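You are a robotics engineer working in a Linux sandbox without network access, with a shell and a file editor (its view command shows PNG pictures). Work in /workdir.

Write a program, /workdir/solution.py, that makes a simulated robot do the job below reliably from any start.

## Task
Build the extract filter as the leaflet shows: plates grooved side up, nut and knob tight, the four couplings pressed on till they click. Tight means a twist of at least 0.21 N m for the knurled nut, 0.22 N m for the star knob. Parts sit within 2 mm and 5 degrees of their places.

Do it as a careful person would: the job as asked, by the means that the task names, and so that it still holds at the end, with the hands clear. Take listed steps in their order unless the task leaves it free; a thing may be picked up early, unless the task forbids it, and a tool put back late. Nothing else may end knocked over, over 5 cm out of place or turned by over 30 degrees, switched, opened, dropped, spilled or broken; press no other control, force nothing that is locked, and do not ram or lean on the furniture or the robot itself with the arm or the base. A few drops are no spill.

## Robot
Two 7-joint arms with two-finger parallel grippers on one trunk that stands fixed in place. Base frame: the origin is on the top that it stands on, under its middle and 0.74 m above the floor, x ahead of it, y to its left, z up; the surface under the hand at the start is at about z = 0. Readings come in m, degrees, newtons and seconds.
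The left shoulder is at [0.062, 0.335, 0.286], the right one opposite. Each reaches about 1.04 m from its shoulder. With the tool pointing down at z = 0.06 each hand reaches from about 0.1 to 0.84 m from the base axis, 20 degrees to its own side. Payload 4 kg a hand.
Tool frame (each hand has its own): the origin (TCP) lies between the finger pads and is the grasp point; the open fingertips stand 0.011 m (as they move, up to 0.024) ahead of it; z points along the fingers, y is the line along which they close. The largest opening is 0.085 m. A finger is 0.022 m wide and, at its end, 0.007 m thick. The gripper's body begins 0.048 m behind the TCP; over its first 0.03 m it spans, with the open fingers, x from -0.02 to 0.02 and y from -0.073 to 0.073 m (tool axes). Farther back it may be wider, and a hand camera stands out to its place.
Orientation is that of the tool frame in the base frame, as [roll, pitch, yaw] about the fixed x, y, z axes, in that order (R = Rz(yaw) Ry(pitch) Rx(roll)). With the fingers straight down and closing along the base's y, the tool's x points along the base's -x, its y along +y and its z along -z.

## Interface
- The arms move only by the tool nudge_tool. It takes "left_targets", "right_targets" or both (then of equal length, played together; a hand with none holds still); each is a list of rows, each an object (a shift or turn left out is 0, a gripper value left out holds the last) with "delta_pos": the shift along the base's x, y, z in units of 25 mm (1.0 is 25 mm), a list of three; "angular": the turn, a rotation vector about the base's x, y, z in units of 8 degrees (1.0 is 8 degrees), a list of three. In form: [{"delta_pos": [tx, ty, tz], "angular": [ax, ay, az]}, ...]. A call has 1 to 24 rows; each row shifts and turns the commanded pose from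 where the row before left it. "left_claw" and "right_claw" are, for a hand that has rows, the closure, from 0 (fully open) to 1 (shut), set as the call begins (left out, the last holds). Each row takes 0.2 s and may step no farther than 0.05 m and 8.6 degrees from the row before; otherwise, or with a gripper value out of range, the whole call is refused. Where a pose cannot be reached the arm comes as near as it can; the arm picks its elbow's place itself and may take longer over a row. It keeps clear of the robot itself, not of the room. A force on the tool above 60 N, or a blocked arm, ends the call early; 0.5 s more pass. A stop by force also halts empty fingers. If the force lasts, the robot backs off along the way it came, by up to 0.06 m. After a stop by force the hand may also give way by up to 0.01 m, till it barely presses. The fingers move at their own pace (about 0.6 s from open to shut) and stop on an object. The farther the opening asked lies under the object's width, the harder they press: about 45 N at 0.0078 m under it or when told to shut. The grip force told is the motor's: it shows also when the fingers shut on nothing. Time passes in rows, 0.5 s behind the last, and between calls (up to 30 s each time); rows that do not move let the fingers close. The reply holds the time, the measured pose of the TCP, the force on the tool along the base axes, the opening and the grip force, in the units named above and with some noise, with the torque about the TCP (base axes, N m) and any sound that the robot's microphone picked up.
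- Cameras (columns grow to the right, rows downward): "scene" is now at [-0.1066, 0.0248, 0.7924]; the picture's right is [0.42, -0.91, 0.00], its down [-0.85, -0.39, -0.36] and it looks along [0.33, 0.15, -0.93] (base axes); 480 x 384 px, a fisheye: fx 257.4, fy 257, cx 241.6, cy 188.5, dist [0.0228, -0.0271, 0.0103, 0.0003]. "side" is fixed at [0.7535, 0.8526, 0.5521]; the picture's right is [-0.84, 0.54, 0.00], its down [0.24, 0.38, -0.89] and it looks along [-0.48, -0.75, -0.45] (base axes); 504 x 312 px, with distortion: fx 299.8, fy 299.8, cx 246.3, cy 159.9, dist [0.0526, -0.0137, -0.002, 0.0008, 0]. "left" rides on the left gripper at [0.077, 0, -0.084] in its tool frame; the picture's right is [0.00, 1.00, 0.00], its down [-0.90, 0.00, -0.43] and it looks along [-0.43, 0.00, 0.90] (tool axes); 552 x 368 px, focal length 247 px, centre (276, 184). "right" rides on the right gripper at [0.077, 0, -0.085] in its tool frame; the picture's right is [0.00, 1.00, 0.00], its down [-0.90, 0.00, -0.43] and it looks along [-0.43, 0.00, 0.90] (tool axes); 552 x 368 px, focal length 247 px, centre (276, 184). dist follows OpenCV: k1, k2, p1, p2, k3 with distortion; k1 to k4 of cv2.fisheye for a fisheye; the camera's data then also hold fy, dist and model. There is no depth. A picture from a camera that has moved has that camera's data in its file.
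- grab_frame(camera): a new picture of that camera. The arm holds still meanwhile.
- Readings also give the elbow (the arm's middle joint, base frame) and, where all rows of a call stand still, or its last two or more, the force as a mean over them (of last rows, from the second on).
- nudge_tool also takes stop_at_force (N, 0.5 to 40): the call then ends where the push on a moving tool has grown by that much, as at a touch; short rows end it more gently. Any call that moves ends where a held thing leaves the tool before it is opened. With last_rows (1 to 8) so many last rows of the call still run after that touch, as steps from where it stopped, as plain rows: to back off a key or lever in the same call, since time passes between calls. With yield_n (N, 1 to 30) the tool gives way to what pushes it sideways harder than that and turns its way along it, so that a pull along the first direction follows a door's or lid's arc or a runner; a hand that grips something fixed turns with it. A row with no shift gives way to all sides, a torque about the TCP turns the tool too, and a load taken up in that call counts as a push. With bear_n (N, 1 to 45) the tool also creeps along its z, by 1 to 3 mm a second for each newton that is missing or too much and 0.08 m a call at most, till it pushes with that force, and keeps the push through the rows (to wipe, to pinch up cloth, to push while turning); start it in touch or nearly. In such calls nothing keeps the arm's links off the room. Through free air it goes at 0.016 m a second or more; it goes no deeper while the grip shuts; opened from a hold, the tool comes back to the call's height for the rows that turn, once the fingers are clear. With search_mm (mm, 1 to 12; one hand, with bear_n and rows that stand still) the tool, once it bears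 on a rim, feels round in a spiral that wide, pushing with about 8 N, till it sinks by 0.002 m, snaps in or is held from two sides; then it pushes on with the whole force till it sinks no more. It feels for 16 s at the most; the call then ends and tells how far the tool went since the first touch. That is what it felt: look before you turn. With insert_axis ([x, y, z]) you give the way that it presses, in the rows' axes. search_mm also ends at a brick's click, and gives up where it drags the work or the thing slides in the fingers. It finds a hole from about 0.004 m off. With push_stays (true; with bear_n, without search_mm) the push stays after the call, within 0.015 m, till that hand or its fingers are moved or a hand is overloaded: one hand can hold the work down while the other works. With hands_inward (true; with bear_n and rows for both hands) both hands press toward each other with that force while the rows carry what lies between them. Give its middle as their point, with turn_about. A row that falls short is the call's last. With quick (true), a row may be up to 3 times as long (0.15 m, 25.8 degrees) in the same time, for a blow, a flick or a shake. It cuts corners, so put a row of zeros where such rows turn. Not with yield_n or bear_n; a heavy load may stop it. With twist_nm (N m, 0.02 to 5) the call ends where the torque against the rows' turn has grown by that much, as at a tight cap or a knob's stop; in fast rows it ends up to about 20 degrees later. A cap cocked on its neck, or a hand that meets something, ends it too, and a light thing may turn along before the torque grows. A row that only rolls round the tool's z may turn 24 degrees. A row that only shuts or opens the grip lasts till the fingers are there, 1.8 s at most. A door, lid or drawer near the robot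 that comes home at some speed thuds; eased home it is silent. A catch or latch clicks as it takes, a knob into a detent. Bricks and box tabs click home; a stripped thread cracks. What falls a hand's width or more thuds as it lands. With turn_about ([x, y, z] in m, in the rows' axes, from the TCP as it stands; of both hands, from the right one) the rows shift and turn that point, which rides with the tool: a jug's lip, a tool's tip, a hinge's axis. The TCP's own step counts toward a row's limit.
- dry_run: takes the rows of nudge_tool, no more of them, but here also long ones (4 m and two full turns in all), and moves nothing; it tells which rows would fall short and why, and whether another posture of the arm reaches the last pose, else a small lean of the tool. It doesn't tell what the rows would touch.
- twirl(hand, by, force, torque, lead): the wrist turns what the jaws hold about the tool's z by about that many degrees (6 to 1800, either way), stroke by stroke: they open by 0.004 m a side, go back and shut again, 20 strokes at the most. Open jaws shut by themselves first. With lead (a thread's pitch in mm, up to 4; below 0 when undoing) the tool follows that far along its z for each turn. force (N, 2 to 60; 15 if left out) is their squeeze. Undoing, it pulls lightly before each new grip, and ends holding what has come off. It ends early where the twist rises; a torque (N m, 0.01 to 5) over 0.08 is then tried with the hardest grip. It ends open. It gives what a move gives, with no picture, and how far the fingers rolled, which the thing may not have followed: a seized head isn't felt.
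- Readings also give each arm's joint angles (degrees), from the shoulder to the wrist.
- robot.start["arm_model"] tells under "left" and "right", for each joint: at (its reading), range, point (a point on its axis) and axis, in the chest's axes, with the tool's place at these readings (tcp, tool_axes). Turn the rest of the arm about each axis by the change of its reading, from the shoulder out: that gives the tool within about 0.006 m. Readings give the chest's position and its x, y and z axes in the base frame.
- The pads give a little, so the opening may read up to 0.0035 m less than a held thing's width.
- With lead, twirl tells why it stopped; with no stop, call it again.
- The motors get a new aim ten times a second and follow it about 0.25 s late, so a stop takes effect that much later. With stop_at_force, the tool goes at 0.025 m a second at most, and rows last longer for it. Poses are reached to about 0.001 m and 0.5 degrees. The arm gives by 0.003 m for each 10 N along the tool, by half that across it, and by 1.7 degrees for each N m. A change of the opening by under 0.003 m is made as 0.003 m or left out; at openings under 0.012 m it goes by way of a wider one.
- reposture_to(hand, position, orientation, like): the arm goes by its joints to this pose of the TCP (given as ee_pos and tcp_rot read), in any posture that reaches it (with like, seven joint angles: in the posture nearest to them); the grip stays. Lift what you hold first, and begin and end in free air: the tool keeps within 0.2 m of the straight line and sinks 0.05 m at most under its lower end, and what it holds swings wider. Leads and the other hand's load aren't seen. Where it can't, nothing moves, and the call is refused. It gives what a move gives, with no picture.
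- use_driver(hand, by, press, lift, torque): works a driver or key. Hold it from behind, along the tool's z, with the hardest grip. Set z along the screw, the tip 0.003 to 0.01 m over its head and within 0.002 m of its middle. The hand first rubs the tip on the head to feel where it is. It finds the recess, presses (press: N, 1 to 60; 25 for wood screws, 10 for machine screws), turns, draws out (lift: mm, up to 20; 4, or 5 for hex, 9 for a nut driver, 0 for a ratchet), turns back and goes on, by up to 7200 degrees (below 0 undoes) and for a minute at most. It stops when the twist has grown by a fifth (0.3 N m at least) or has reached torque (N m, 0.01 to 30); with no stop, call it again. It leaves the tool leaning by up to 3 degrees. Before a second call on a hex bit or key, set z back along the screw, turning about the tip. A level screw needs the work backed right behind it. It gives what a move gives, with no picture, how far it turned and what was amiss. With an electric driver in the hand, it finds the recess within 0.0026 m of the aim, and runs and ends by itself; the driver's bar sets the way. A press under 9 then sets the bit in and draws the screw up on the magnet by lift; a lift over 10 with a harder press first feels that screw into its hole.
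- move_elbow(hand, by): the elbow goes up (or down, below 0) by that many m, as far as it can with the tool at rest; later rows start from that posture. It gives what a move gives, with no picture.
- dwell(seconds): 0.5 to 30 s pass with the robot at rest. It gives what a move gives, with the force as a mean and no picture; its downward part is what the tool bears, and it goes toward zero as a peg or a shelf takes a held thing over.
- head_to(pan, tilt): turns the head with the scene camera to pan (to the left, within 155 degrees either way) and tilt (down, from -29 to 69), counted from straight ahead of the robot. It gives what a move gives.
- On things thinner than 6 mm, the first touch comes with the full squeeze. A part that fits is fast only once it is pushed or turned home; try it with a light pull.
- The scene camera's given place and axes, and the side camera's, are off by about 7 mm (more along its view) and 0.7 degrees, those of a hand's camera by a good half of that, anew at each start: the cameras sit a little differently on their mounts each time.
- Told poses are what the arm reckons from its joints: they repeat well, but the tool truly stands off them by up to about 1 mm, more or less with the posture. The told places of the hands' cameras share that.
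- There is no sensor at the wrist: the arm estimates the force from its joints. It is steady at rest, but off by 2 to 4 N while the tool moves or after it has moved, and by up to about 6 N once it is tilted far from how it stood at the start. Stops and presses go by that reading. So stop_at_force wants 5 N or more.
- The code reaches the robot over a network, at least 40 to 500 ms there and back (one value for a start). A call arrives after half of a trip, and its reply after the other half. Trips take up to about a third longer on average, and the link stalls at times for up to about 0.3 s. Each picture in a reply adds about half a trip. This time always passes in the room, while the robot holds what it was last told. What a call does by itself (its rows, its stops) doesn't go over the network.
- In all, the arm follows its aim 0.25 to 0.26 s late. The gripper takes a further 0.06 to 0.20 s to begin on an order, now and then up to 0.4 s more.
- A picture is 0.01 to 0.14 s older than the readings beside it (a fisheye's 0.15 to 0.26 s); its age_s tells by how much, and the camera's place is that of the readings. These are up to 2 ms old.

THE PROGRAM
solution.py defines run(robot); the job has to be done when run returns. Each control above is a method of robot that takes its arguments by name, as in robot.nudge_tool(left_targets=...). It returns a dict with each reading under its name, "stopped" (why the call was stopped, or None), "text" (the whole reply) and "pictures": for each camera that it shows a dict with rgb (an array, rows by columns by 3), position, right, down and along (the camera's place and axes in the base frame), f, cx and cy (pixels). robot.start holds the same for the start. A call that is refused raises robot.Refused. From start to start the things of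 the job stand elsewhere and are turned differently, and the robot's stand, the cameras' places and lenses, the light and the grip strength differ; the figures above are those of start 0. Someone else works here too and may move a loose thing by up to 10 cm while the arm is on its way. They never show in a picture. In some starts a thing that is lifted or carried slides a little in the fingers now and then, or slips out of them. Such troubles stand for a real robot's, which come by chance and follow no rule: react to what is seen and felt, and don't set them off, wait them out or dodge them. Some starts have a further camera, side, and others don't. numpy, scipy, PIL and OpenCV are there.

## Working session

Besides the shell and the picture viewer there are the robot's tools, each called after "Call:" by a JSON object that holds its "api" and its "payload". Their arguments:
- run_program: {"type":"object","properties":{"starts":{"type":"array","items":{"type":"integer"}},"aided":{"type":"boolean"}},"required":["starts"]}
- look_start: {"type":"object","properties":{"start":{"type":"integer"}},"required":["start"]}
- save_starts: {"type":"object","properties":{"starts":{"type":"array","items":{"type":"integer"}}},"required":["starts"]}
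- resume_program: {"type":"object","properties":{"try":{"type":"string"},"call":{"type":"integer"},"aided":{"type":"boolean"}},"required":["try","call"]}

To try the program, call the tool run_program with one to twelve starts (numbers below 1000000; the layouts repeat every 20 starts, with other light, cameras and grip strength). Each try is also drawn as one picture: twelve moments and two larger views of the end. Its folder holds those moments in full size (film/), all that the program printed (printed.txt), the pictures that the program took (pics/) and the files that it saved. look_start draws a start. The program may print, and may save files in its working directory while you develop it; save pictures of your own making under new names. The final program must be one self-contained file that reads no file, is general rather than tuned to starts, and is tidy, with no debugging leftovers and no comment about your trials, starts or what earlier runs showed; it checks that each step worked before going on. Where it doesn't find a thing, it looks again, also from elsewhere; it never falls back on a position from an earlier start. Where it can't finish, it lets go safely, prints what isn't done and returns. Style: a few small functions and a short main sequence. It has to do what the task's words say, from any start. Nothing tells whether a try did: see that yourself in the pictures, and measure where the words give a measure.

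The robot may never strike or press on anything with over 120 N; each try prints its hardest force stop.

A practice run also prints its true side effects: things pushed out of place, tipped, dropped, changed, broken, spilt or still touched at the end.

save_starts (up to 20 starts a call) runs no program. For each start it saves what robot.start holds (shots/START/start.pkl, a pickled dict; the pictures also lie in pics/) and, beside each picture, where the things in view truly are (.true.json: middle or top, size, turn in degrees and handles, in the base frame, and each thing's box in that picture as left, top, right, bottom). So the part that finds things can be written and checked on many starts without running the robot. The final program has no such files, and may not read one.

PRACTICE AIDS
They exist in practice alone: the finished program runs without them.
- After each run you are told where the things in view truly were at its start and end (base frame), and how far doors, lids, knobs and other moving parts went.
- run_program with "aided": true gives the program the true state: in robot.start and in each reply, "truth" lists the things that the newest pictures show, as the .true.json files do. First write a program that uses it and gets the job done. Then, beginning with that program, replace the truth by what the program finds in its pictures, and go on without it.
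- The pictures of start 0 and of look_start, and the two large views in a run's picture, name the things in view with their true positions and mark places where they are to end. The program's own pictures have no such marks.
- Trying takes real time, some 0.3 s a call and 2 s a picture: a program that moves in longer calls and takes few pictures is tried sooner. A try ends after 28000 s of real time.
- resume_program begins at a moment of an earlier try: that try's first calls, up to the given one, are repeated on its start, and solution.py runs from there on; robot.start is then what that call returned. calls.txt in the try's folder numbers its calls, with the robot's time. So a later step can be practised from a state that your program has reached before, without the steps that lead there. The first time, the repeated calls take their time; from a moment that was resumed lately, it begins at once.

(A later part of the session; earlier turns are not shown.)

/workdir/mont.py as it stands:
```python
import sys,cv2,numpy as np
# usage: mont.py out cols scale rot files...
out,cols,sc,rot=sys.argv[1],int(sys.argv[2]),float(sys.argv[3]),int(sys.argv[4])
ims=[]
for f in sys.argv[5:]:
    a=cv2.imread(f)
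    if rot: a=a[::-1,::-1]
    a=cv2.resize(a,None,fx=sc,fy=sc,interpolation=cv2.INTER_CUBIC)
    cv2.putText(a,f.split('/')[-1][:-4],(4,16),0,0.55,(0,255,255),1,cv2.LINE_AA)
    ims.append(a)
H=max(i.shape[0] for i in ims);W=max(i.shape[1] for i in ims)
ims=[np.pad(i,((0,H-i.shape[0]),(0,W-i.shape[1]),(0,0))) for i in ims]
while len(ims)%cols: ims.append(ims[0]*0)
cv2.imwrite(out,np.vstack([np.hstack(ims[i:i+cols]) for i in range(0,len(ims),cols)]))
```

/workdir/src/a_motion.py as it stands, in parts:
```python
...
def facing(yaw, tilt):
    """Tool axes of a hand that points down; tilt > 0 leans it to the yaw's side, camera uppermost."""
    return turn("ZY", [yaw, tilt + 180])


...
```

Call:
{"api": "run_program", "payload": {"starts": [0,1,2,3,4,5,6,7,8,9]}}

```text
start 0: the program ran to its end; ended at 35 s after 22 calls; force stops 0; side effects: none; picture: runs/007_start0/film.png
truly, at the start (base frame, m): outlet plate middle [0.262, -0.102, 0.005], turned 9.0 degrees; filter pad middle [0.226, 0.486, 0.019], turned -95.0 degrees; inlet plate middle [0.018, -0.226, 0.005], turned 73.0 degrees; filter pad middle [0.218, 0.398, 0.019], turned -95.0 degrees; outlet plate middle [0.409, -0.135, 0.005], turned 78.0 degrees; filter pad middle [0.21, 0.31, 0.019], turned -95.0 degrees; inlet plate middle [0.127, 0.208, 0.005], turned 64.0 degrees; filter pad middle [0.302, 0.434, 0.019], turned -95.0 degrees; outlet plate middle [0.112, -0.044, 0.005], turned -75.0 degrees; filter pad middle [0.293, 0.347, 0.019], turned -95.0 degrees; pressure disc middle [0.266, -0.245, 0.005], turned 150.0 degrees; filter bell middle [0.532, -0.192, 0.068], turned 133.0 degrees; sealing washer middle [0.461, -0.298, 0.004], turned -111.0 degrees; knurled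 nut middle [0.167, 0.062, 0.007], turned 64.0 degrees; star knob middle [0.394, -0.389, 0.013], turned -110.0 degrees; inlet tail middle [0.411, 0.437, 0.011], turned -135.0 degrees
truly, at the end (base frame, m): outlet plate middle [0.262, -0.102, 0.005], turned 9.0 degrees; filter pad middle [0.226, 0.486, 0.019], turned -95.0 degrees; inlet plate middle [0.018, -0.226, 0.005], turned 73.0 degrees; filter pad middle [0.218, 0.398, 0.019], turned -95.0 degrees; outlet plate middle [0.409, -0.135, 0.005], turned 78.0 degrees; filter pad middle [0.21, 0.31, 0.019], turned -95.0 degrees; inlet plate middle [0.127, 0.208, 0.005], turned 64.0 degrees; filter pad middle [0.302, 0.434, 0.019], turned -95.0 degrees; outlet plate middle [0.112, -0.044, 0.005], turned -75.0 degrees; filter pad middle [0.293, 0.347, 0.019], turned -95.0 degrees; pressure disc middle [0.266, -0.245, 0.005], turned 150.0 degrees; filter bell middle [0.532, -0.192, 0.068], turned 133.0 degrees; sealing washer middle [0.461, -0.298, 0.004], turned -111.0 degrees; knurled nut middle [0.167, 0.062, 0.007], turned 64.0 degrees; star knob middle [0.394, -0.389, 0.013], turned -110.0 degrees; inlet tail middle [0.411, 0.437, 0.011], turned -135.0 degrees
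right [0.36, -0.52, 0.38] True [-40.2  10.8   0.3  82.2  -9.1  94.6 130.4] [-40.  11.  -0.  82.  -9.  95. 130.] 7.6
left [0.36, 0.52, 0.38] True [-27.5  10.8  16.4  82.6 -11.8  95.3 133.5] [-40.  11.   0.  82.  -9.  95. 130.] 11.9
left [0.36, 0.52, 0.38] True [-27.5  10.7  16.4  82.7 -11.7  95.3 133.6] [-40.  11.   0.  82.  -9.  95. 130.] 1.2
left [0.3, 0.12, 0.38] True [ 12.8  -4.2 -16.4  98.2 -11.7  80.1  61.9] [ 31.  -4.   0.  99. -10.  80.  60.] 3.5
left [0.38, 0.32, 0.38] True [ -5.2   1.4   4.5  93.  -11.8  87.8 100.2] [-10.   2.   0.  93. -12.  88. 100.] 2.6
left [0.36, 0.52, 0.38] True [-26.   10.7  18.1  82.9 -11.9  95.2 133.7] [-40.  11.   0.  82.  -9.  95. 130.] 1.9
right [0.36, -0.52, 0.38] True [-40.2  10.8   0.3  82.2  -9.1  94.6 130.4] [-40.  11.  -0.  82.  -9.  95. 130.] 14.3
right [0.3, -0.12, 0.38] True [ 27.9  -4.3  -2.9  98.5 -10.6  79.9  60.4] [ 31.  -4.  -0.  99. -10.  80.  60.] 5.9
right [0.38, -0.32, 0.38] True [  8.    1.1  18.6  93.3 -12.3  88.  101.5] [-10.   2.  -0.  93. -12.  88. 100.] 1.8
right [0.36, -0.52, 0.38] True [-38.5  10.9   2.6  82.1  -9.7  95.  131. ] [-40.  11.  -0.  82.  -9.  95. 130.] 5.1

start 1: the program ran to its end; ended at 60 s after 28 calls; force stops 0; side effects: none; picture: runs/007_start1/film.png
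truly, at the start (base frame, m): outlet plate middle [0.045, -0.197, 0.005], turned 16.0 degrees; filter pad middle [0.178, 0.371, 0.019], turned -74.0 degrees; inlet plate middle [0.201, -0.156, 0.005], turned 92.0 degrees; filter pad middle [0.201, 0.286, 0.019], turned -74.0 degrees; outlet plate middle [0.242, -0.354, 0.005], turned 63.0 degrees; filter pad middle [0.225, 0.201, 0.019], turned -74.0 degrees; inlet plate middle [0.392, 0.06, 0.005], turned -126.0 degrees; filter pad middle [0.266, 0.35, 0.019], turned -74.0 degrees; outlet plate middle [0.486, -0.375, 0.005], turned 66.0 degrees; filter pad middle [0.29, 0.265, 0.019], turned -74.0 degrees; pressure disc middle [0.351, -0.372, 0.005], turned -15.0 degrees; filter bell middle [0.378, -0.203, 0.068], turned -64.0 degrees; sealing washer middle [0.334, -0.282, 0.004], turned -111.0 degrees; knurled nut middle [0.156, -0.034, 0.007], turned -18.0 degrees; star knob middle [0.406, -0.05, 0.013], turned 179.0 degrees; inlet tail middle [0.532, 0.452, 0.011], turned -49.0 degrees
truly, at the end (base frame, m): outlet plate middle [0.045, -0.197, 0.005], turned 16.0 degrees; filter pad middle [0.178, 0.371, 0.019], turned -74.0 degrees; inlet plate middle [0.201, -0.156, 0.005], turned 92.0 degrees; filter pad middle [0.201, 0.286, 0.019], turned -74.0 degrees; outlet plate middle [0.242, -0.354, 0.005], turned 63.0 degrees; filter pad middle [0.225, 0.201, 0.019], turned -74.0 degrees; inlet plate middle [0.392, 0.06, 0.005], turned -126.0 degrees; filter pad middle [0.266, 0.35, 0.019], turned -74.0 degrees; outlet plate middle [0.486, -0.375, 0.005], turned 66.0 degrees; filter pad middle [0.29, 0.265, 0.019], turned -74.0 degrees; pressure disc middle [0.351, -0.372, 0.005], turned -15.0 degrees;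 filter bell middle [0.378, -0.203, 0.068], turned -64.0 degrees; sealing washer middle [0.334, -0.282, 0.004], turned -111.0 degrees; knurled nut middle [0.156, -0.034, 0.007], turned -18.0 degrees; star knob middle [0.406, -0.05, 0.013], turned 179.0 degrees; inlet tail middle [0.532, 0.452, 0.011], turned -49.0 degrees
right [0.36, -0.52, 0.38] True [-39.8  10.9   0.7  82.2  -9.   94.8 130.4] [-40.  11.  -0.  82.  -9.  95. 130.] 9.6
left [0.36, 0.52, 0.38] True [-39.5  11.    1.   82.   -9.1  95.  130.4] [-40.  11.   0.  82.  -9.  95. 130.] 19.9
left [0.36, 0.52, 0.38] True [-39.5  11.    1.   82.   -9.1  95.  130.4] [-40.  11.   0.  82.  -9.  95. 130.] 1.1
left [0.3, 0.12, 0.38] True [ 24.5  -4.4  -5.8  98.4 -10.9  79.9  60.8] [ 31.  -4.   0.  99. -10.  80.  60.] 8.8
left [0.38, 0.32, 0.38] True [  5.4   1.   15.5  93.3 -12.1  87.8 101. ] [-10.   2.   0.  93. -12.  88. 100.] 3.5
left [0.36, 0.52, 0.38] True [-38.2  10.9   2.9  82.2  -9.6  95.  130.9] [-40.  11.   0.  82.  -9.  95. 130.] 6.9
right [0.36, -0.52, 0.38] True [-39.8  10.8   0.7  82.2  -9.   94.8 130.4] [-40.  11.  -0.  82.  -9.  95. 130.] 31.7
right [0.3, -0.12, 0.38] True [ 25.7  -4.3  -4.8  98.4 -10.8  79.9  60.8] [ 31.  -4.  -0.  99. -10.  80.  60.] 8.8
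right [0.38, -0.32, 0.38] True [  6.3   1.   16.6  93.4 -12.1  87.8 101.1] [-10.   2.  -0.  93. -12.  88. 100.] 2.9
right [0.36, -0.52, 0.38] True [-40.   10.9   0.7  82.1  -9.4  94.9 130.6] [-40.  11.  -0.  82.  -9.  95. 130.] 6.8

start 2: the program ran to its end; ended at 57 s after 28 calls; force stops 0; side effects: none; picture: runs/007_start2/film.png
truly, at the start (base frame, m): outlet plate middle [0.372, -0.152, 0.005], turned 148.0 degrees; filter pad middle [0.246, 0.433, 0.019], turned -90.0 degrees; inlet plate middle [0.252, -0.172, 0.005], turned 70.0 degrees; filter pad middle [0.246, 0.345, 0.019], turned -90.0 degrees; outlet plate middle [0.181, -0.347, 0.005], turned -48.0 degrees; filter pad middle [0.247, 0.257, 0.019], turned -90.0 degrees; inlet plate middle [0.195, -0.028, 0.005], turned 115.0 degrees; filter pad middle [0.326, 0.39, 0.019], turned -90.0 degrees; outlet plate middle [0.071, -0.097, 0.005], turned -175.0 degrees; filter pad middle [0.326, 0.302, 0.019], turned -90.0 degrees; pressure disc middle [0.386, -0.378, 0.005], turned -23.0 degrees; filter bell middle [0.388, -0.003, 0.068], turned -46.0 degrees; sealing washer middle [0.215, -0.262, 0.004], turned -171.0 degrees; knurled nut middle [0.288, -0.245, 0.007], turned -8.0 degrees; star knob middle [0.468, -0.47, 0.013], turned 107.0 degrees; inlet tail middle [0.554, 0.218, 0.011], turned -142.0 degrees
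truly, at the end (base frame, m): outlet plate middle [0.372, -0.152, 0.005], turned 148.0 degrees; filter pad middle [0.246, 0.433, 0.019], turned -90.0 degrees; inlet plate middle [0.252, -0.172, 0.005], turned 70.0 degrees; filter pad middle [0.246, 0.345, 0.019], turned -90.0 degrees; outlet plate middle [0.181, -0.347, 0.005], turned -48.0 degrees; filter pad middle [0.247, 0.257, 0.019], turned -90.0 degrees; inlet plate middle [0.195, -0.028, 0.005], turned 115.0 degrees; filter pad middle [0.326, 0.39, 0.019], turned -90.0 degrees; outlet plate middle [0.071, -0.097, 0.005], turned -175.0 degrees; filter pad middle [0.326, 0.302, 0.019], turned -90.0 degrees; pressure disc middle [0.386, -0.378, 0.005], turned -23.0 degrees; filter bell middle [0.388, -0.003, 0.068], turned -46.0 degrees; sealing washer middle [0.215, -0.262, 0.004], turned -171.0 degrees; knurled nut middle [0.288, -0.245, 0.007], turned -8.0 degrees; star knob middle [0.468, -0.47, 0.013], turned 107.0 degrees; inlet tail middle [0.554, 0.218, 0.011], turned -142.0 degrees
right [0.36, -0.52, 0.38] True [-40.2  10.8   0.4  82.3  -9.2  94.7 130.5] [-40.  11.  -0.  82.  -9.  95. 130.] 12.4
left [0.36, 0.52, 0.38] True [-40.1  10.9   0.7  82.1  -9.4  94.9 130.7] [-40.  11.   0.  82.  -9.  95. 130.] 21.8
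left [0.36, 0.52, 0.38] True [-40.1  10.9   0.7  82.1  -9.4  94.9 130.7] [-40.  11.   0.  82.  -9.  95. 130.] 0.9
left [0.3, 0.12, 0.38] True [ 26.   -4.2  -4.6  98.4 -10.8  79.9  60.7] [ 31.  -4.   0.  99. -10.  80.  60.] 8.1
left [0.38, 0.32, 0.38] True [  6.3   1.2  16.9  93.2 -12.3  88.1 101.4] [-10.   2.   0.  93. -12.  88. 100.] 2.3
left [0.36, 0.52, 0.38] True [-39.4  10.9   1.1  82.   -9.2  95.  130.4] [-40.  11.   0.  82.  -9.  95. 130.] 6.1
right [0.36, -0.52, 0.38] True [-40.2  10.8   0.4  82.3  -9.2  94.7 130.5] [-40.  11.  -0.  82.  -9.  95. 130.] 27.8
right [0.3, -0.12, 0.38] True [ 24.4  -4.3  -5.8  98.4 -11.   80.1  61.3] [ 31.  -4.  -0.  99. -10.  80.  60.] 6.7
right [0.38, -0.32, 0.38] True [  5.3   1.1  15.3  93.2 -12.   87.9 100.7] [-10.   2.  -0.  93. -12.  88. 100.] 3.1
right [0.36, -0.52, 0.38] True [-39.6  10.8   1.   82.2  -9.3  94.8 130.5] [-40.  11.  -0.  82.  -9.  95. 130.] 6.7

start 3: the program ran to its end; ended at 41 s after 22 calls; force stops 0; side effects: none; picture: runs/007_start3/film.png
truly, at the start (base frame, m): outlet plate middle [0.121, 0.217, 0.005], turned -8.0 degrees; filter pad middle [0.202, 0.556, 0.019], turned -93.0 degrees; inlet plate middle [0.118, 0.078, 0.005], turned -163.0 degrees; filter pad middle [0.196, 0.468, 0.019], turned -93.0 degrees; outlet plate middle [0.19, -0.318, 0.005], turned 42.0 degrees; filter pad middle [0.191, 0.38, 0.019], turned -93.0 degrees; inlet plate middle [0.009, -0.094, 0.005], turned -82.0 degrees; filter pad middle [0.279, 0.507, 0.019], turned -93.0 degrees; outlet plate middle [0.376, -0.004, 0.005], turned 70.0 degrees; filter pad middle [0.273, 0.419, 0.019], turned -93.0 degrees; pressure disc middle [0.273, -0.216, 0.005], turned -128.0 degrees; filter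 bell middle [0.333, -0.313, 0.068], turned 92.0 degrees; sealing washer middle [0.301, -0.059, 0.004], turned 64.0 degrees; knurled nut middle [0.343, 0.118, 0.007], turned 2.0 degrees; star knob middle [0.227, -0.084, 0.013], turned 34.0 degrees; inlet tail middle [0.016, 0.447, 0.011], turned -51.0 degrees
truly, at the end (base frame, m): outlet plate middle [0.121, 0.217, 0.005], turned -8.0 degrees; filter pad middle [0.202, 0.556, 0.019], turned -93.0 degrees; inlet plate middle [0.118, 0.078, 0.005], turned -163.0 degrees; filter pad middle [0.196, 0.468, 0.019], turned -93.0 degrees; outlet plate middle [0.19, -0.318, 0.005], turned 42.0 degrees; filter pad middle [0.191, 0.38, 0.019], turned -93.0 degrees; inlet plate middle [0.009, -0.094, 0.005], turned -82.0 degrees; filter pad middle [0.279, 0.507, 0.019], turned -93.0 degrees; outlet plate middle [0.376, -0.004, 0.005], turned 70.0 degrees; filter pad middle [0.273, 0.419, 0.019], turned -93.0 degrees; pressure disc middle [0.273, -0.216, 0.005], turned -128.0 degrees; filter bell middle [0.333, -0.313, 0.068], turned 92.0 degrees; sealing washer middle [0.301, -0.059, 0.004], turned 64.0 degrees; knurled nut middle [0.343, 0.118, 0.007], turned 2.0 degrees; star knob middle [0.227, -0.084, 0.013], turned 34.0 degrees; inlet tail middle [0.016, 0.447, 0.011], turned -51.0 degrees
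right [0.36, -0.52, 0.38] True [-31.6  10.8  11.5  82.6 -11.2  95.1 132.7] [-40.  11.  -0.  82.  -9.  95. 130.] 4.6
left [0.36, 0.52, 0.38] True [-40.   11.1   0.8  81.8  -9.3  95.3 130.5] [-40.  11.   0.  82.  -9.  95. 130.] 14.5
left [0.36, 0.52, 0.38] True [-40.   11.1   0.8  81.8  -9.3  95.3 130.5] [-40.  11.   0.  82.  -9.  95. 130.] 0.9
left [0.3, 0.12, 0.38] True [ 30.4  -4.4  -0.6  98.4 -10.4  80.   60.4] [ 31.  -4.   0.  99. -10.  80.  60.] 7.8
left [0.38, 0.32, 0.38] True [ 10.4   1.   20.9  93.4 -12.3  88.  101.4] [-10.   2.   0.  93. -12.  88. 100.] 2.3
left [0.36, 0.52, 0.38] True [-39.9  10.8   0.8  82.3  -9.3  94.7 130.5] [-40.  11.   0.  82.  -9.  95. 130.] 5.8
right [0.36, -0.52, 0.38] True [-31.5  10.8  11.4  82.6 -11.1  95.1 132.7] [-40.  11.  -0.  82.  -9.  95. 130.] 27.8
right [0.3, -0.12, 0.38] True [  8.7  -4.3 -20.3  98.2 -12.   80.2  62.7] [ 31.  -4.  -0.  99. -10.  80.  60.] 3.3
right [0.38, -0.32, 0.38] True [ -9.1   1.6   0.8  92.9 -11.8  87.7 100.8] [-10.   2.  -0.  93. -12.  88. 100.] 2.3
right [0.36, -0.52, 0.38] True [-29.   10.7  14.6  82.7 -11.6  95.  133.1] [-40.  11.  -0.  82.  -9.  95. 130.] 2.6

start 4: the program ran to its end; ended at 45 s after 28 calls; force stops 0; side effects: none; picture: runs/007_start4/film.png
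truly, at the start (base frame, m): outlet plate middle [0.201, 0.095, 0.005], turned -82.0 degrees; filter pad middle [0.309, 0.559, 0.019], turned -97.0 degrees; inlet plate middle [0.39, 0.065, 0.005], turned -127.0 degrees; filter pad middle [0.299, 0.471, 0.019], turned -97.0 degrees; outlet plate middle [0.117, 0.039, 0.005], turned 75.0 degrees; filter pad middle [0.289, 0.384, 0.019], turned -97.0 degrees; inlet plate middle [0.294, -0.085, 0.005], turned -85.0 degrees; filter pad middle [0.383, 0.506, 0.019], turned -97.0 degrees; outlet plate middle [0.391, -0.073, 0.005], turned -8.0 degrees; filter pad middle [0.373, 0.419, 0.019], turned -97.0 degrees; pressure disc middle [0.078, -0.164, 0.005], turned -136.0 degrees; filter bell middle [0.574, -0.292, 0.068], turned 62.0 degrees; sealing washer middle [0.365, -0.424, 0.004], turned 130.0 degrees; knurled nut middle [0.39, -0.182, 0.007], turned 117.0 degrees; star knob middle [0.461, -0.219, 0.013], turned 92.0 degrees; inlet tail middle [0.12, 0.245, 0.011], turned 177.0 degrees
truly, at the end (base frame, m): outlet plate middle [0.201, 0.095, 0.005], turned -82.0 degrees; filter pad middle [0.309, 0.559, 0.019], turned -97.0 degrees; inlet plate middle [0.39, 0.065, 0.005], turned -127.0 degrees; filter pad middle [0.299, 0.471, 0.019], turned -97.0 degrees; outlet plate middle [0.117, 0.039, 0.005], turned 75.0 degrees; filter pad middle [0.289, 0.384, 0.019], turned -97.0 degrees; inlet plate middle [0.294, -0.085, 0.005], turned -85.0 degrees; filter pad middle [0.383, 0.506, 0.019], turned -97.0 degrees; outlet plate middle [0.391, -0.073, 0.005], turned -8.0 degrees; filter pad middle [0.373, 0.419, 0.019], turned -97.0 degrees; pressure disc middle [0.078, -0.164, 0.005], turned -136.0 degrees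; filter bell middle [0.574, -0.292, 0.068], turned 62.0 degrees; sealing washer middle [0.365, -0.424, 0.004], turned 130.0 degrees; knurled nut middle [0.39, -0.182, 0.007], turned 117.0 degrees; star knob middle [0.461, -0.219, 0.013], turned 92.0 degrees; inlet tail middle [0.12, 0.245, 0.011], turned 177.0 degrees
right [0.36, -0.52, 0.38] True [-39.4  11.    1.5  81.9  -9.3  95.2 130.6] [-40.  11.  -0.  82.  -9.  95. 130.] 6.5
left [0.36, 0.52, 0.38] True [-40.2  10.9   0.5  82.1  -9.2  94.9 130.6] [-40.  11.   0.  82.  -9.  95. 130.] 13.9
left [0.36, 0.52, 0.38] True [-40.2  10.9   0.5  82.1  -9.2  94.9 130.6] [-40.  11.   0.  82.  -9.  95. 130.] 0.8
left [0.3, 0.12, 0.38] True [ 30.7  -4.4  -0.1  98.5 -10.5  79.9  60.4] [ 31.  -4.   0.  99. -10.  80.  60.] 7.3
left [0.38, 0.32, 0.38] True [ 10.7   1.1  21.4  93.5 -12.4  88.  101.7] [-10.   2.   0.  93. -12.  88. 100.] 1.9
left [0.36, 0.52, 0.38] True [-40.1  10.9   0.6  82.1  -9.3  94.8 130.5] [-40.  11.   0.  82.  -9.  95. 130.] 5.6
right [0.36, -0.52, 0.38] True [-39.4  11.    1.5  81.9  -9.3  95.2 130.6] [-40.  11.  -0.  82.  -9.  95. 130.] 23.7
right [0.3, -0.12, 0.38] True [ 27.7  -4.5  -3.2  98.6 -10.6  79.8  60.4] [ 31.  -4.  -0.  99. -10.  80.  60.] 7.4
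right [0.38, -0.32, 0.38] True [  7.9   1.2  18.5  93.2 -12.4  88.2 101.4] [-10.   2.  -0.  93. -12.  88. 100.] 2.0
right [0.36, -0.52, 0.38] True [-40.1  10.9   0.6  82.2  -9.4  94.9 130.4] [-40.  11.  -0.  82.  -9.  95. 130.] 5.4

start 5: the program ran to its end; ended at 41 s after 26 calls; force stops 0; side effects: none; picture: runs/007_start5/film.png
truly, at the start (base frame, m): outlet plate middle [0.186, 0.008, 0.005], turned -174.0 degrees; filter pad middle [0.246, 0.395, 0.019], turned -91.0 degrees; inlet plate middle [0.538, -0.261, 0.005], turned 78.0 degrees; filter pad middle [0.244, 0.307, 0.019], turned -91.0 degrees; outlet plate middle [0.596, -0.394, 0.005], turned 21.0 degrees; filter pad middle [0.243, 0.219, 0.019], turned -91.0 degrees; inlet plate middle [0.196, -0.342, 0.005], turned 136.0 degrees; filter pad middle [0.325, 0.349, 0.019], turned -91.0 degrees; outlet plate middle [0.397, -0.316, 0.005], turned 171.0 degrees; filter pad middle [0.323, 0.261, 0.019], turned -91.0 degrees; pressure disc middle [0.185, -0.488, 0.005], turned 161.0 degrees; filter bell middle [0.416, -0.132, 0.068], turned -113.0 degrees; sealing washer middle [0.284, -0.167, 0.004], turned -89.0 degrees; knurled nut middle [0.428, -0.024, 0.007], turned 142.0 degrees; star knob middle [0.22, -0.164, 0.013], turned -13.0 degrees; inlet tail middle [0.552, 0.279, 0.011], turned 106.0 degrees
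truly, at the end (base frame, m): outlet plate middle [0.186, 0.008, 0.005], turned -174.0 degrees; filter pad middle [0.246, 0.395, 0.019], turned -91.0 degrees; inlet plate middle [0.538, -0.261, 0.005], turned 78.0 degrees; filter pad middle [0.244, 0.307, 0.019], turned -91.0 degrees; outlet plate middle [0.596, -0.394, 0.005], turned 21.0 degrees; filter pad middle [0.243, 0.219, 0.019], turned -91.0 degrees; inlet plate middle [0.196, -0.342, 0.005], turned 136.0 degrees; filter pad middle [0.325, 0.349, 0.019], turned -91.0 degrees; outlet plate middle [0.397, -0.316, 0.005], turned 171.0 degrees; filter pad middle [0.323, 0.261, 0.019], turned -91.0 degrees; pressure disc middle [0.185, -0.488, 0.005], turned 161.0 degrees; filter bell middle [0.416, -0.132, 0.068], turned -113.0 degrees; knurled nut middle [0.428, -0.024, 0.007], turned 142.0 degrees; star knob middle [0.22, -0.164, 0.013], turned -13.0 degrees; inlet tail middle [0.552, 0.279, 0.011], turned 106.0 degrees; pressure gauge middle [0.429, 0.327, 0.021], turned 115.0 degrees
right [0.36, -0.52, 0.38] True [-39.5  11.    1.5  82.   -9.6  95.1 130.7] [-40.  11.  -0.  82.  -9.  95. 130.] 9.0
left [0.36, 0.52, 0.38] True [-35.9  10.6   5.9  82.5 -10.3  94.8 131.7] [-40.  11.   0.  82.  -9.  95. 130.] 13.1
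left [0.36, 0.52, 0.38] True [-35.8  10.7   5.9  82.4 -10.1  94.8 131.6] [-40.  11.   0.  82.  -9.  95. 130.] 0.8
left [0.3, 0.12, 0.38] True [ 27.3  -4.4  -3.2  98.4 -10.8  80.   60.7] [ 31.  -4.   0.  99. -10.  80.  60.] 5.6
left [0.38, 0.32, 0.38] True [  7.7   1.1  18.4  93.3 -12.4  88.  101.5] [-10.   2.   0.  93. -12.  88. 100.] 2.1
left [0.36, 0.52, 0.38] True [-38.2  11.1   3.   81.9  -9.7  95.3 131.2] [-40.  11.   0.  82.  -9.  95. 130.] 5.3
right [0.36, -0.52, 0.38] True [-39.4  11.    1.5  82.   -9.6  95.1 130.6] [-40.  11.  -0.  82.  -9.  95. 130.] 18.7
right [0.3, -0.12, 0.38] True [ 27.5  -4.4  -3.   98.5 -10.8  79.9  60.8] [ 31.  -4.  -0.  99. -10.  80.  60.] 6.0
right [0.38, -0.32, 0.38] True [  7.9   1.1  18.4  93.4 -12.2  88.  101.4] [-10.   2.  -0.  93. -12.  88. 100.] 2.1
right [0.36, -0.52, 0.38] True [-40.6  10.9  -0.3  82.   -9.   94.9 130. ] [-40.  11.  -0.  82.  -9.  95. 130.] 5.3

start 6: the program ran to its end; ended at 52 s after 28 calls; force stops 0; side effects: none; picture: runs/007_start6/film.png
truly, at the start (base frame, m): outlet plate middle [0.197, -0.211, 0.005], turned 132.0 degrees; filter pad middle [0.186, 0.404, 0.019], turned -96.0 degrees; inlet plate middle [0.152, -0.451, 0.005], turned -3.0 degrees; filter pad middle [0.177, 0.317, 0.019], turned -96.0 degrees; outlet plate middle [0.578, -0.38, 0.005], turned -60.0 degrees; filter pad middle [0.168, 0.229, 0.019], turned -96.0 degrees; inlet plate middle [0.423, 0.009, 0.005], turned -36.0 degrees; filter pad middle [0.261, 0.352, 0.019], turned -96.0 degrees; outlet plate middle [0.059, -0.214, 0.005], turned -65.0 degrees; filter pad middle [0.252, 0.265, 0.019], turned -96.0 degrees; pressure disc middle [0.362, -0.493, 0.005], turned 123.0 degrees; filter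 bell middle [0.316, -0.205, 0.068], turned 19.0 degrees; sealing washer middle [0.414, -0.273, 0.004], turned -139.0 degrees; knurled nut middle [0.442, -0.075, 0.007], turned 18.0 degrees; star knob middle [0.333, -0.381, 0.013], turned 154.0 degrees; inlet tail middle [0.413, 0.147, 0.011], turned 97.0 degrees
truly, at the end (base frame, m): outlet plate middle [0.197, -0.211, 0.005], turned 132.0 degrees; filter pad middle [0.186, 0.404, 0.019], turned -96.0 degrees; inlet plate middle [0.152, -0.451, 0.005], turned -3.0 degrees; filter pad middle [0.177, 0.317, 0.019], turned -96.0 degrees; outlet plate middle [0.578, -0.38, 0.005], turned -60.0 degrees; filter pad middle [0.168, 0.229, 0.019], turned -96.0 degrees; inlet plate middle [0.423, 0.009, 0.005], turned -36.0 degrees; filter pad middle [0.261, 0.352, 0.019], turned -96.0 degrees; outlet plate middle [0.059, -0.214, 0.005], turned -65.0 degrees; filter pad middle [0.252, 0.265, 0.019], turned -96.0 degrees; pressure disc middle [0.362, -0.493, 0.005], turned 123.0 degrees; filter bell middle [0.316, -0.205, 0.068], turned 19.0 degrees; sealing washer middle [0.414, -0.273, 0.004], turned -139.0 degrees; knurled nut middle [0.442, -0.075, 0.007], turned 18.0 degrees; star knob middle [0.333, -0.381, 0.013], turned 154.0 degrees; inlet tail middle [0.413, 0.147, 0.011], turned 97.0 degrees
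right [0.36, -0.52, 0.38] True [-38.6  10.7   2.   82.2  -9.2  94.8 130.4] [-40.  11.  -0.  82.  -9.  95. 130.] 12.0
left [0.36, 0.52, 0.38] True [-40.1  11.    0.5  82.   -9.2  95.  130.4] [-40.  11.   0.  82.  -9.  95. 130.] 20.1
left [0.36, 0.52, 0.38] True [-40.1  11.    0.5  82.   -9.2  95.  130.4] [-40.  11.   0.  82.  -9.  95. 130.] 0.9
left [0.3, 0.12, 0.38] True [ 23.6  -4.4  -6.7  98.5 -11.   79.9  61.1] [ 31.  -4.   0.  99. -10.  80.  60.] 6.4
left [0.38, 0.32, 0.38] True [  4.4   1.   14.8  93.4 -12.2  87.8 101.4] [-10.   2.   0.  93. -12.  88. 100.] 2.2
left [0.36, 0.52, 0.38] True [-38.5  10.9   2.3  82.1  -9.3  95.1 130.9] [-40.  11.   0.  82.  -9.  95. 130.] 5.5
right [0.36, -0.52, 0.38] True [-38.6  10.8   2.   82.2  -9.2  94.8 130.4] [-40.  11.  -0.  82.  -9.  95. 130.] 23.9
right [0.3, -0.12, 0.38] True [ 25.5  -4.3  -5.   98.3 -10.7  80.1  60.7] [ 31.  -4.  -0.  99. -10.  80.  60.] 7.0
right [0.38, -0.32, 0.38] True [  5.8   1.1  16.2  93.4 -12.3  87.8 101.3] [-10.   2.  -0.  93. -12.  88. 100.] 2.8
right [0.36, -0.52, 0.38] True [-39.   10.9   1.7  82.2  -9.3  94.9 130.7] [-40.  11.  -0.  82.  -9.  95. 130.] 6.4

start 7: the program ran to its end; ended at 38 s after 22 calls; force stops 0; side effects: none; picture: runs/007_start7/film.png
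truly, at the start (base frame, m): outlet plate middle [0.166, -0.026, 0.005], turned 137.0 degrees; filter pad middle [0.227, 0.376, 0.019], turned -64.0 degrees; inlet plate middle [0.131, -0.152, 0.005], turned -103.0 degrees; filter pad middle [0.265, 0.297, 0.019], turned -64.0 degrees; outlet plate middle [0.215, -0.348, 0.005], turned 32.0 degrees; filter pad middle [0.303, 0.218, 0.019], turned -64.0 degrees; inlet plate middle [0.476, -0.363, 0.005], turned -104.0 degrees; filter pad middle [0.318, 0.371, 0.019], turned -64.0 degrees; outlet plate middle [0.184, -0.502, 0.005], turned 9.0 degrees; filter pad middle [0.356, 0.292, 0.019], turned -64.0 degrees; pressure disc middle [0.313, -0.215, 0.005], turned 156.0 degrees; filter bell middle [0.35, -0.338, 0.068], turned -96.0 degrees; sealing washer middle [0.362, 0.003, 0.004], turned 128.0 degrees; knurled nut middle [0.45, -0.074, 0.007], turned 86.0 degrees; star knob middle [0.016, -0.104, 0.013], turned 39.0 degrees; inlet tail middle [0.433, 0.009, 0.011], turned 69.0 degrees
truly, at the end (base frame, m): outlet plate middle [0.166, -0.026, 0.005], turned 137.0 degrees; filter pad middle [0.227, 0.376, 0.019], turned -64.0 degrees; inlet plate middle [0.131, -0.152, 0.005], turned -103.0 degrees; filter pad middle [0.265, 0.297, 0.019], turned -64.0 degrees; outlet plate middle [0.215, -0.348, 0.005], turned 32.0 degrees; filter pad middle [0.303, 0.218, 0.019], turned -64.0 degrees; inlet plate middle [0.476, -0.363, 0.005], turned -104.0 degrees; filter pad middle [0.318, 0.371, 0.019], turned -64.0 degrees; outlet plate middle [0.184, -0.502, 0.005], turned 9.0 degrees; filter pad middle [0.356, 0.292, 0.019], turned -64.0 degrees; pressure disc middle [0.313, -0.215, 0.005], turned 156.0 degrees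; filter bell middle [0.35, -0.338, 0.068], turned -96.0 degrees; sealing washer middle [0.362, 0.003, 0.004], turned 128.0 degrees; knurled nut middle [0.45, -0.074, 0.007], turned 86.0 degrees; star knob middle [0.016, -0.104, 0.013], turned 39.0 degrees; inlet tail middle [0.433, 0.009, 0.011], turned 69.0 degrees
right [0.36, -0.52, 0.38] True [-39.3  11.    1.6  81.9  -9.5  95.1 130.7] [-40.  11.  -0.  82.  -9.  95. 130.] 9.1
left [0.36, 0.52, 0.38] True [-31.   10.6  12.2  82.8 -11.2  95.  132.8] [-40.  11.   0.  82.  -9.  95. 130.] 13.8
left [0.36, 0.52, 0.38] True [-30.9  10.6  12.1  82.8 -11.2  95.  132.8] [-40.  11.   0.  82.  -9.  95. 130.] 1.0
left [0.3, 0.12, 0.38] True [  9.3  -4.2 -20.2  98.2 -11.6  80.1  62. ] [ 31.  -4.   0.  99. -10.  80.  60.] 3.0
left [0.38, 0.32, 0.38] True [ -8.7   1.3   1.2  93.2 -11.8  87.5 100.6] [-10.   2.   0.  93. -12.  88. 100.] 2.1
left [0.36, 0.52, 0.38] True [-28.5  10.7  14.9  82.6 -11.6  95.4 133.3] [-40.  11.   0.  82.  -9.  95. 130.] 2.5
right [0.36, -0.52, 0.38] True [-39.3  11.    1.6  81.9  -9.5  95.1 130.7] [-40.  11.  -0.  82.  -9.  95. 130.] 14.1
right [0.3, -0.12, 0.38] True [ 23.5  -4.3  -6.5  98.4 -11.2  80.   61.4] [ 31.  -4.  -0.  99. -10.  80.  60.] 6.2
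right [0.38, -0.32, 0.38] True [  4.1   1.2  14.8  93.3 -12.3  87.9 101.5] [-10.   2.  -0.  93. -12.  88. 100.] 2.0
right [0.36, -0.52, 0.38] True [-37.8  11.    3.2  81.9  -9.5  95.2 130.7] [-40.  11.  -0.  82.  -9.  95. 130.] 6.5

start 8: the program ran to its end; ended at 49 s after 24 calls; force stops 0; side effects: none; picture: runs/007_start8/film.png
truly, at the start (base frame, m): outlet plate middle [0.454, -0.5, 0.005], turned -71.0 degrees; filter pad middle [0.221, 0.439, 0.019], turned -88.0 degrees; inlet plate middle [0.163, -0.265, 0.005], turned -151.0 degrees; filter pad middle [0.224, 0.351, 0.019], turned -88.0 degrees; outlet plate middle [0.2, -0.007, 0.005], turned 89.0 degrees; filter pad middle [0.227, 0.263, 0.019], turned -88.0 degrees; inlet plate middle [0.346, -0.482, 0.005], turned -59.0 degrees; filter pad middle [0.302, 0.398, 0.019], turned -88.0 degrees; outlet plate middle [0.357, -0.281, 0.005], turned -46.0 degrees; filter pad middle [0.306, 0.31, 0.019], turned -88.0 degrees; pressure disc middle [0.5, -0.372, 0.005], turned 119.0 degrees; filter bell middle [0.406, 0.015, 0.068], turned -179.0 degrees; sealing washer middle [0.318, -0.369, 0.004], turned 175.0 degrees; knurled nut middle [0.242, -0.306, 0.007], turned -173.0 degrees; star knob middle [0.234, -0.409, 0.013], turned 136.0 degrees; inlet tail middle [0.158, 0.07, 0.011], turned -152.0 degrees
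truly, at the end (base frame, m): outlet plate middle [0.454, -0.5, 0.005], turned -71.0 degrees; filter pad middle [0.221, 0.439, 0.019], turned -88.0 degrees; inlet plate middle [0.163, -0.265, 0.005], turned -151.0 degrees; filter pad middle [0.224, 0.351, 0.019], turned -88.0 degrees; outlet plate middle [0.2, -0.007, 0.005], turned 89.0 degrees; filter pad middle [0.227, 0.263, 0.019], turned -88.0 degrees; inlet plate middle [0.346, -0.482, 0.005], turned -59.0 degrees; filter pad middle [0.302, 0.398, 0.019], turned -88.0 degrees; outlet plate middle [0.357, -0.281, 0.005], turned -46.0 degrees; filter pad middle [0.306, 0.31, 0.019], turned -88.0 degrees; pressure disc middle [0.5, -0.372, 0.005], turned 119.0 degrees; filter bell middle [0.406, 0.015, 0.068], turned -179.0 degrees; sealing washer middle [0.318, -0.369, 0.004], turned 175.0 degrees; knurled nut middle [0.242, -0.306, 0.007], turned -173.0 degrees; star knob middle [0.234, -0.409, 0.013], turned 136.0 degrees; inlet tail middle [0.158, 0.07, 0.011], turned -152.0 degrees
right [0.36, -0.52, 0.38] True [-38.4  11.    2.7  81.9  -9.6  95.2 131. ] [-40.  11.  -0.  82.  -9.  95. 130.] 12.1
left [0.36, 0.52, 0.38] True [-21.8  10.8  23.6  82.9 -12.8  95.6 134.8] [-40.  11.   0.  82.  -9.  95. 130.] 17.0
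left [0.36, 0.52, 0.38] True [-21.7  10.8  23.5  82.9 -12.7  95.6 134.9] [-40.  11.   0.  82.  -9.  95. 130.] 1.5
left [0.3, 0.12, 0.38] True [ 19.   -4.2 -11.1  98.2 -11.2  80.2  61.2] [ 31.  -4.   0.  99. -10.  80.  60.] 3.6
left [0.38, 0.32, 0.38] True [  0.2   1.1  10.1  93.2 -11.9  87.7 100.8] [-10.   2.   0.  93. -12.  88. 100.] 3.1
left [0.36, 0.52, 0.38] True [-40.   10.9   0.7  82.1  -9.3  94.8 130.6] [-40.  11.   0.  82.  -9.  95. 130.] 6.2
right [0.36, -0.52, 0.38] True [-38.4  11.    2.7  81.9  -9.6  95.2 131. ] [-40.  11.  -0.  82.  -9.  95. 130.] 20.3
right [0.3, -0.12, 0.38] True [ 23.   -4.5  -7.2  98.6 -11.1  79.7  61.2] [ 31.  -4.  -0.  99. -10.  80.  60.] 7.0
right [0.38, -0.32, 0.38] True [  4.    1.2  13.9  93.1 -11.8  87.9 100.7] [-10.   2.  -0.  93. -12.  88. 100.] 3.1
right [0.36, -0.52, 0.38] True [-39.1  10.9   2.   82.2  -9.7  94.9 130.8] [-40.  11.  -0.  82.  -9.  95. 130.] 6.6

start 9: the program ran to its end; ended at 34 s after 22 calls; force stops 0; side effects: none; picture: runs/007_start9/film.png
truly, at the start (base frame, m): outlet plate middle [0.415, 0.016, 0.005], turned -155.0 degrees; filter pad middle [0.224, 0.495, 0.019], turned -94.0 degrees; inlet plate middle [0.275, -0.086, 0.005], turned -139.0 degrees; filter pad middle [0.218, 0.407, 0.019], turned -94.0 degrees; outlet plate middle [0.582, -0.145, 0.005], turned 38.0 degrees; filter pad middle [0.211, 0.319, 0.019], turned -94.0 degrees; inlet plate middle [0.134, 0.117, 0.005], turned 165.0 degrees; filter pad middle [0.301, 0.445, 0.019], turned -94.0 degrees; outlet plate middle [0.471, -0.198, 0.005], turned -92.0 degrees; filter pad middle [0.294, 0.357, 0.019], turned -94.0 degrees; pressure disc middle [0.469, -0.405, 0.005], turned -40.0 degrees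; filter bell middle [0.355, -0.239, 0.068], turned 6.0 degrees; sealing washer middle [0.031, -0.126, 0.004], turned -46.0 degrees; knurled nut middle [0.416, -0.102, 0.007], turned 101.0 degrees; star knob middle [0.09, -0.224, 0.013], turned -167.0 degrees; inlet tail middle [0.222, 0.592, 0.011], turned 87.0 degrees
truly, at the end (base frame, m): outlet plate middle [0.415, 0.016, 0.005], turned -155.0 degrees; filter pad middle [0.224, 0.495, 0.019], turned -94.0 degrees; inlet plate middle [0.275, -0.086, 0.005], turned -139.0 degrees; filter pad middle [0.218, 0.407, 0.019], turned -94.0 degrees; outlet plate middle [0.582, -0.145, 0.005], turned 38.0 degrees; filter pad middle [0.211, 0.319, 0.019], turned -94.0 degrees; inlet plate middle [0.134, 0.117, 0.005], turned 165.0 degrees; filter pad middle [0.301, 0.445, 0.019], turned -94.0 degrees; outlet plate middle [0.471, -0.198, 0.005], turned -92.0 degrees; filter pad middle [0.294, 0.357, 0.019], turned -94.0 degrees; pressure disc middle [0.469, -0.405, 0.005], turned -40.0 degrees; filter bell middle [0.355, -0.239, 0.068], turned 6.0 degrees; sealing washer middle [0.031, -0.126, 0.004], turned -46.0 degrees; knurled nut middle [0.416, -0.102, 0.007], turned 101.0 degrees; star knob middle [0.09, -0.224, 0.013], turned -167.0 degrees; inlet tail middle [0.222, 0.592, 0.011], turned 87.0 degrees
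right [0.36, -0.52, 0.38] True [-30.6  10.7  12.7  82.4 -11.2  95.3 133.2] [-40.  11.  -0.  82.  -9.  95. 130.] 3.8
left [0.36, 0.52, 0.38] True [-38.4  10.9   2.7  82.2  -9.6  94.9 131. ] [-40.  11.   0.  82.  -9.  95. 130.] 10.7
left [0.36, 0.52, 0.38] True [-38.4  10.9   2.7  82.2  -9.6  94.9 131. ] [-40.  11.   0.  82.  -9.  95. 130.] 0.7
left [0.3, 0.12, 0.38] True [ 26.8  -4.4  -3.8  98.5 -10.6  79.8  60.4] [ 31.  -4.   0.  99. -10.  80.  60.] 7.3
left [0.38, 0.32, 0.38] True [  7.2   1.   17.6  93.4 -12.1  87.9 101.1] [-10.   2.   0.  93. -12.  88. 100.] 2.0
left [0.36, 0.52, 0.38] True [-38.3  10.7   2.9  82.3  -9.7  94.8 131. ] [-40.  11.   0.  82.  -9.  95. 130.] 5.2
right [0.36, -0.52, 0.38] True [-30.6  10.7  12.6  82.5 -11.2  95.3 133.1] [-40.  11.  -0.  82.  -9.  95. 130.] 23.1
right [0.3, -0.12, 0.38] True [  9.6  -4.1 -19.5  97.9 -11.9  80.4  62.4] [ 31.  -4.  -0.  99. -10.  80.  60.] 3.0
right [0.38, -0.32, 0.38] True [ -8.3   1.5   1.7  92.9 -11.8  87.8 100.7] [-10.   2.  -0.  93. -12.  88. 100.] 2.0
right [0.36, -0.52, 0.38] True [-28.1  10.7  15.3  82.5 -11.5  95.4 133.3] [-40.  11.  -0.  82.  -9.  95. 130.] 2.3
```

```bash
cd /workdir
F=($(ls runs/007_start2/pics/*.png | grep -v 000_)); G=($(ls runs/007_start5/pics/*.png | grep -v 000_)); python3 mont.py tmp/a.png 4 0.9 0 ${F[@]} ${G[@]}
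```

```text
(no output)
```

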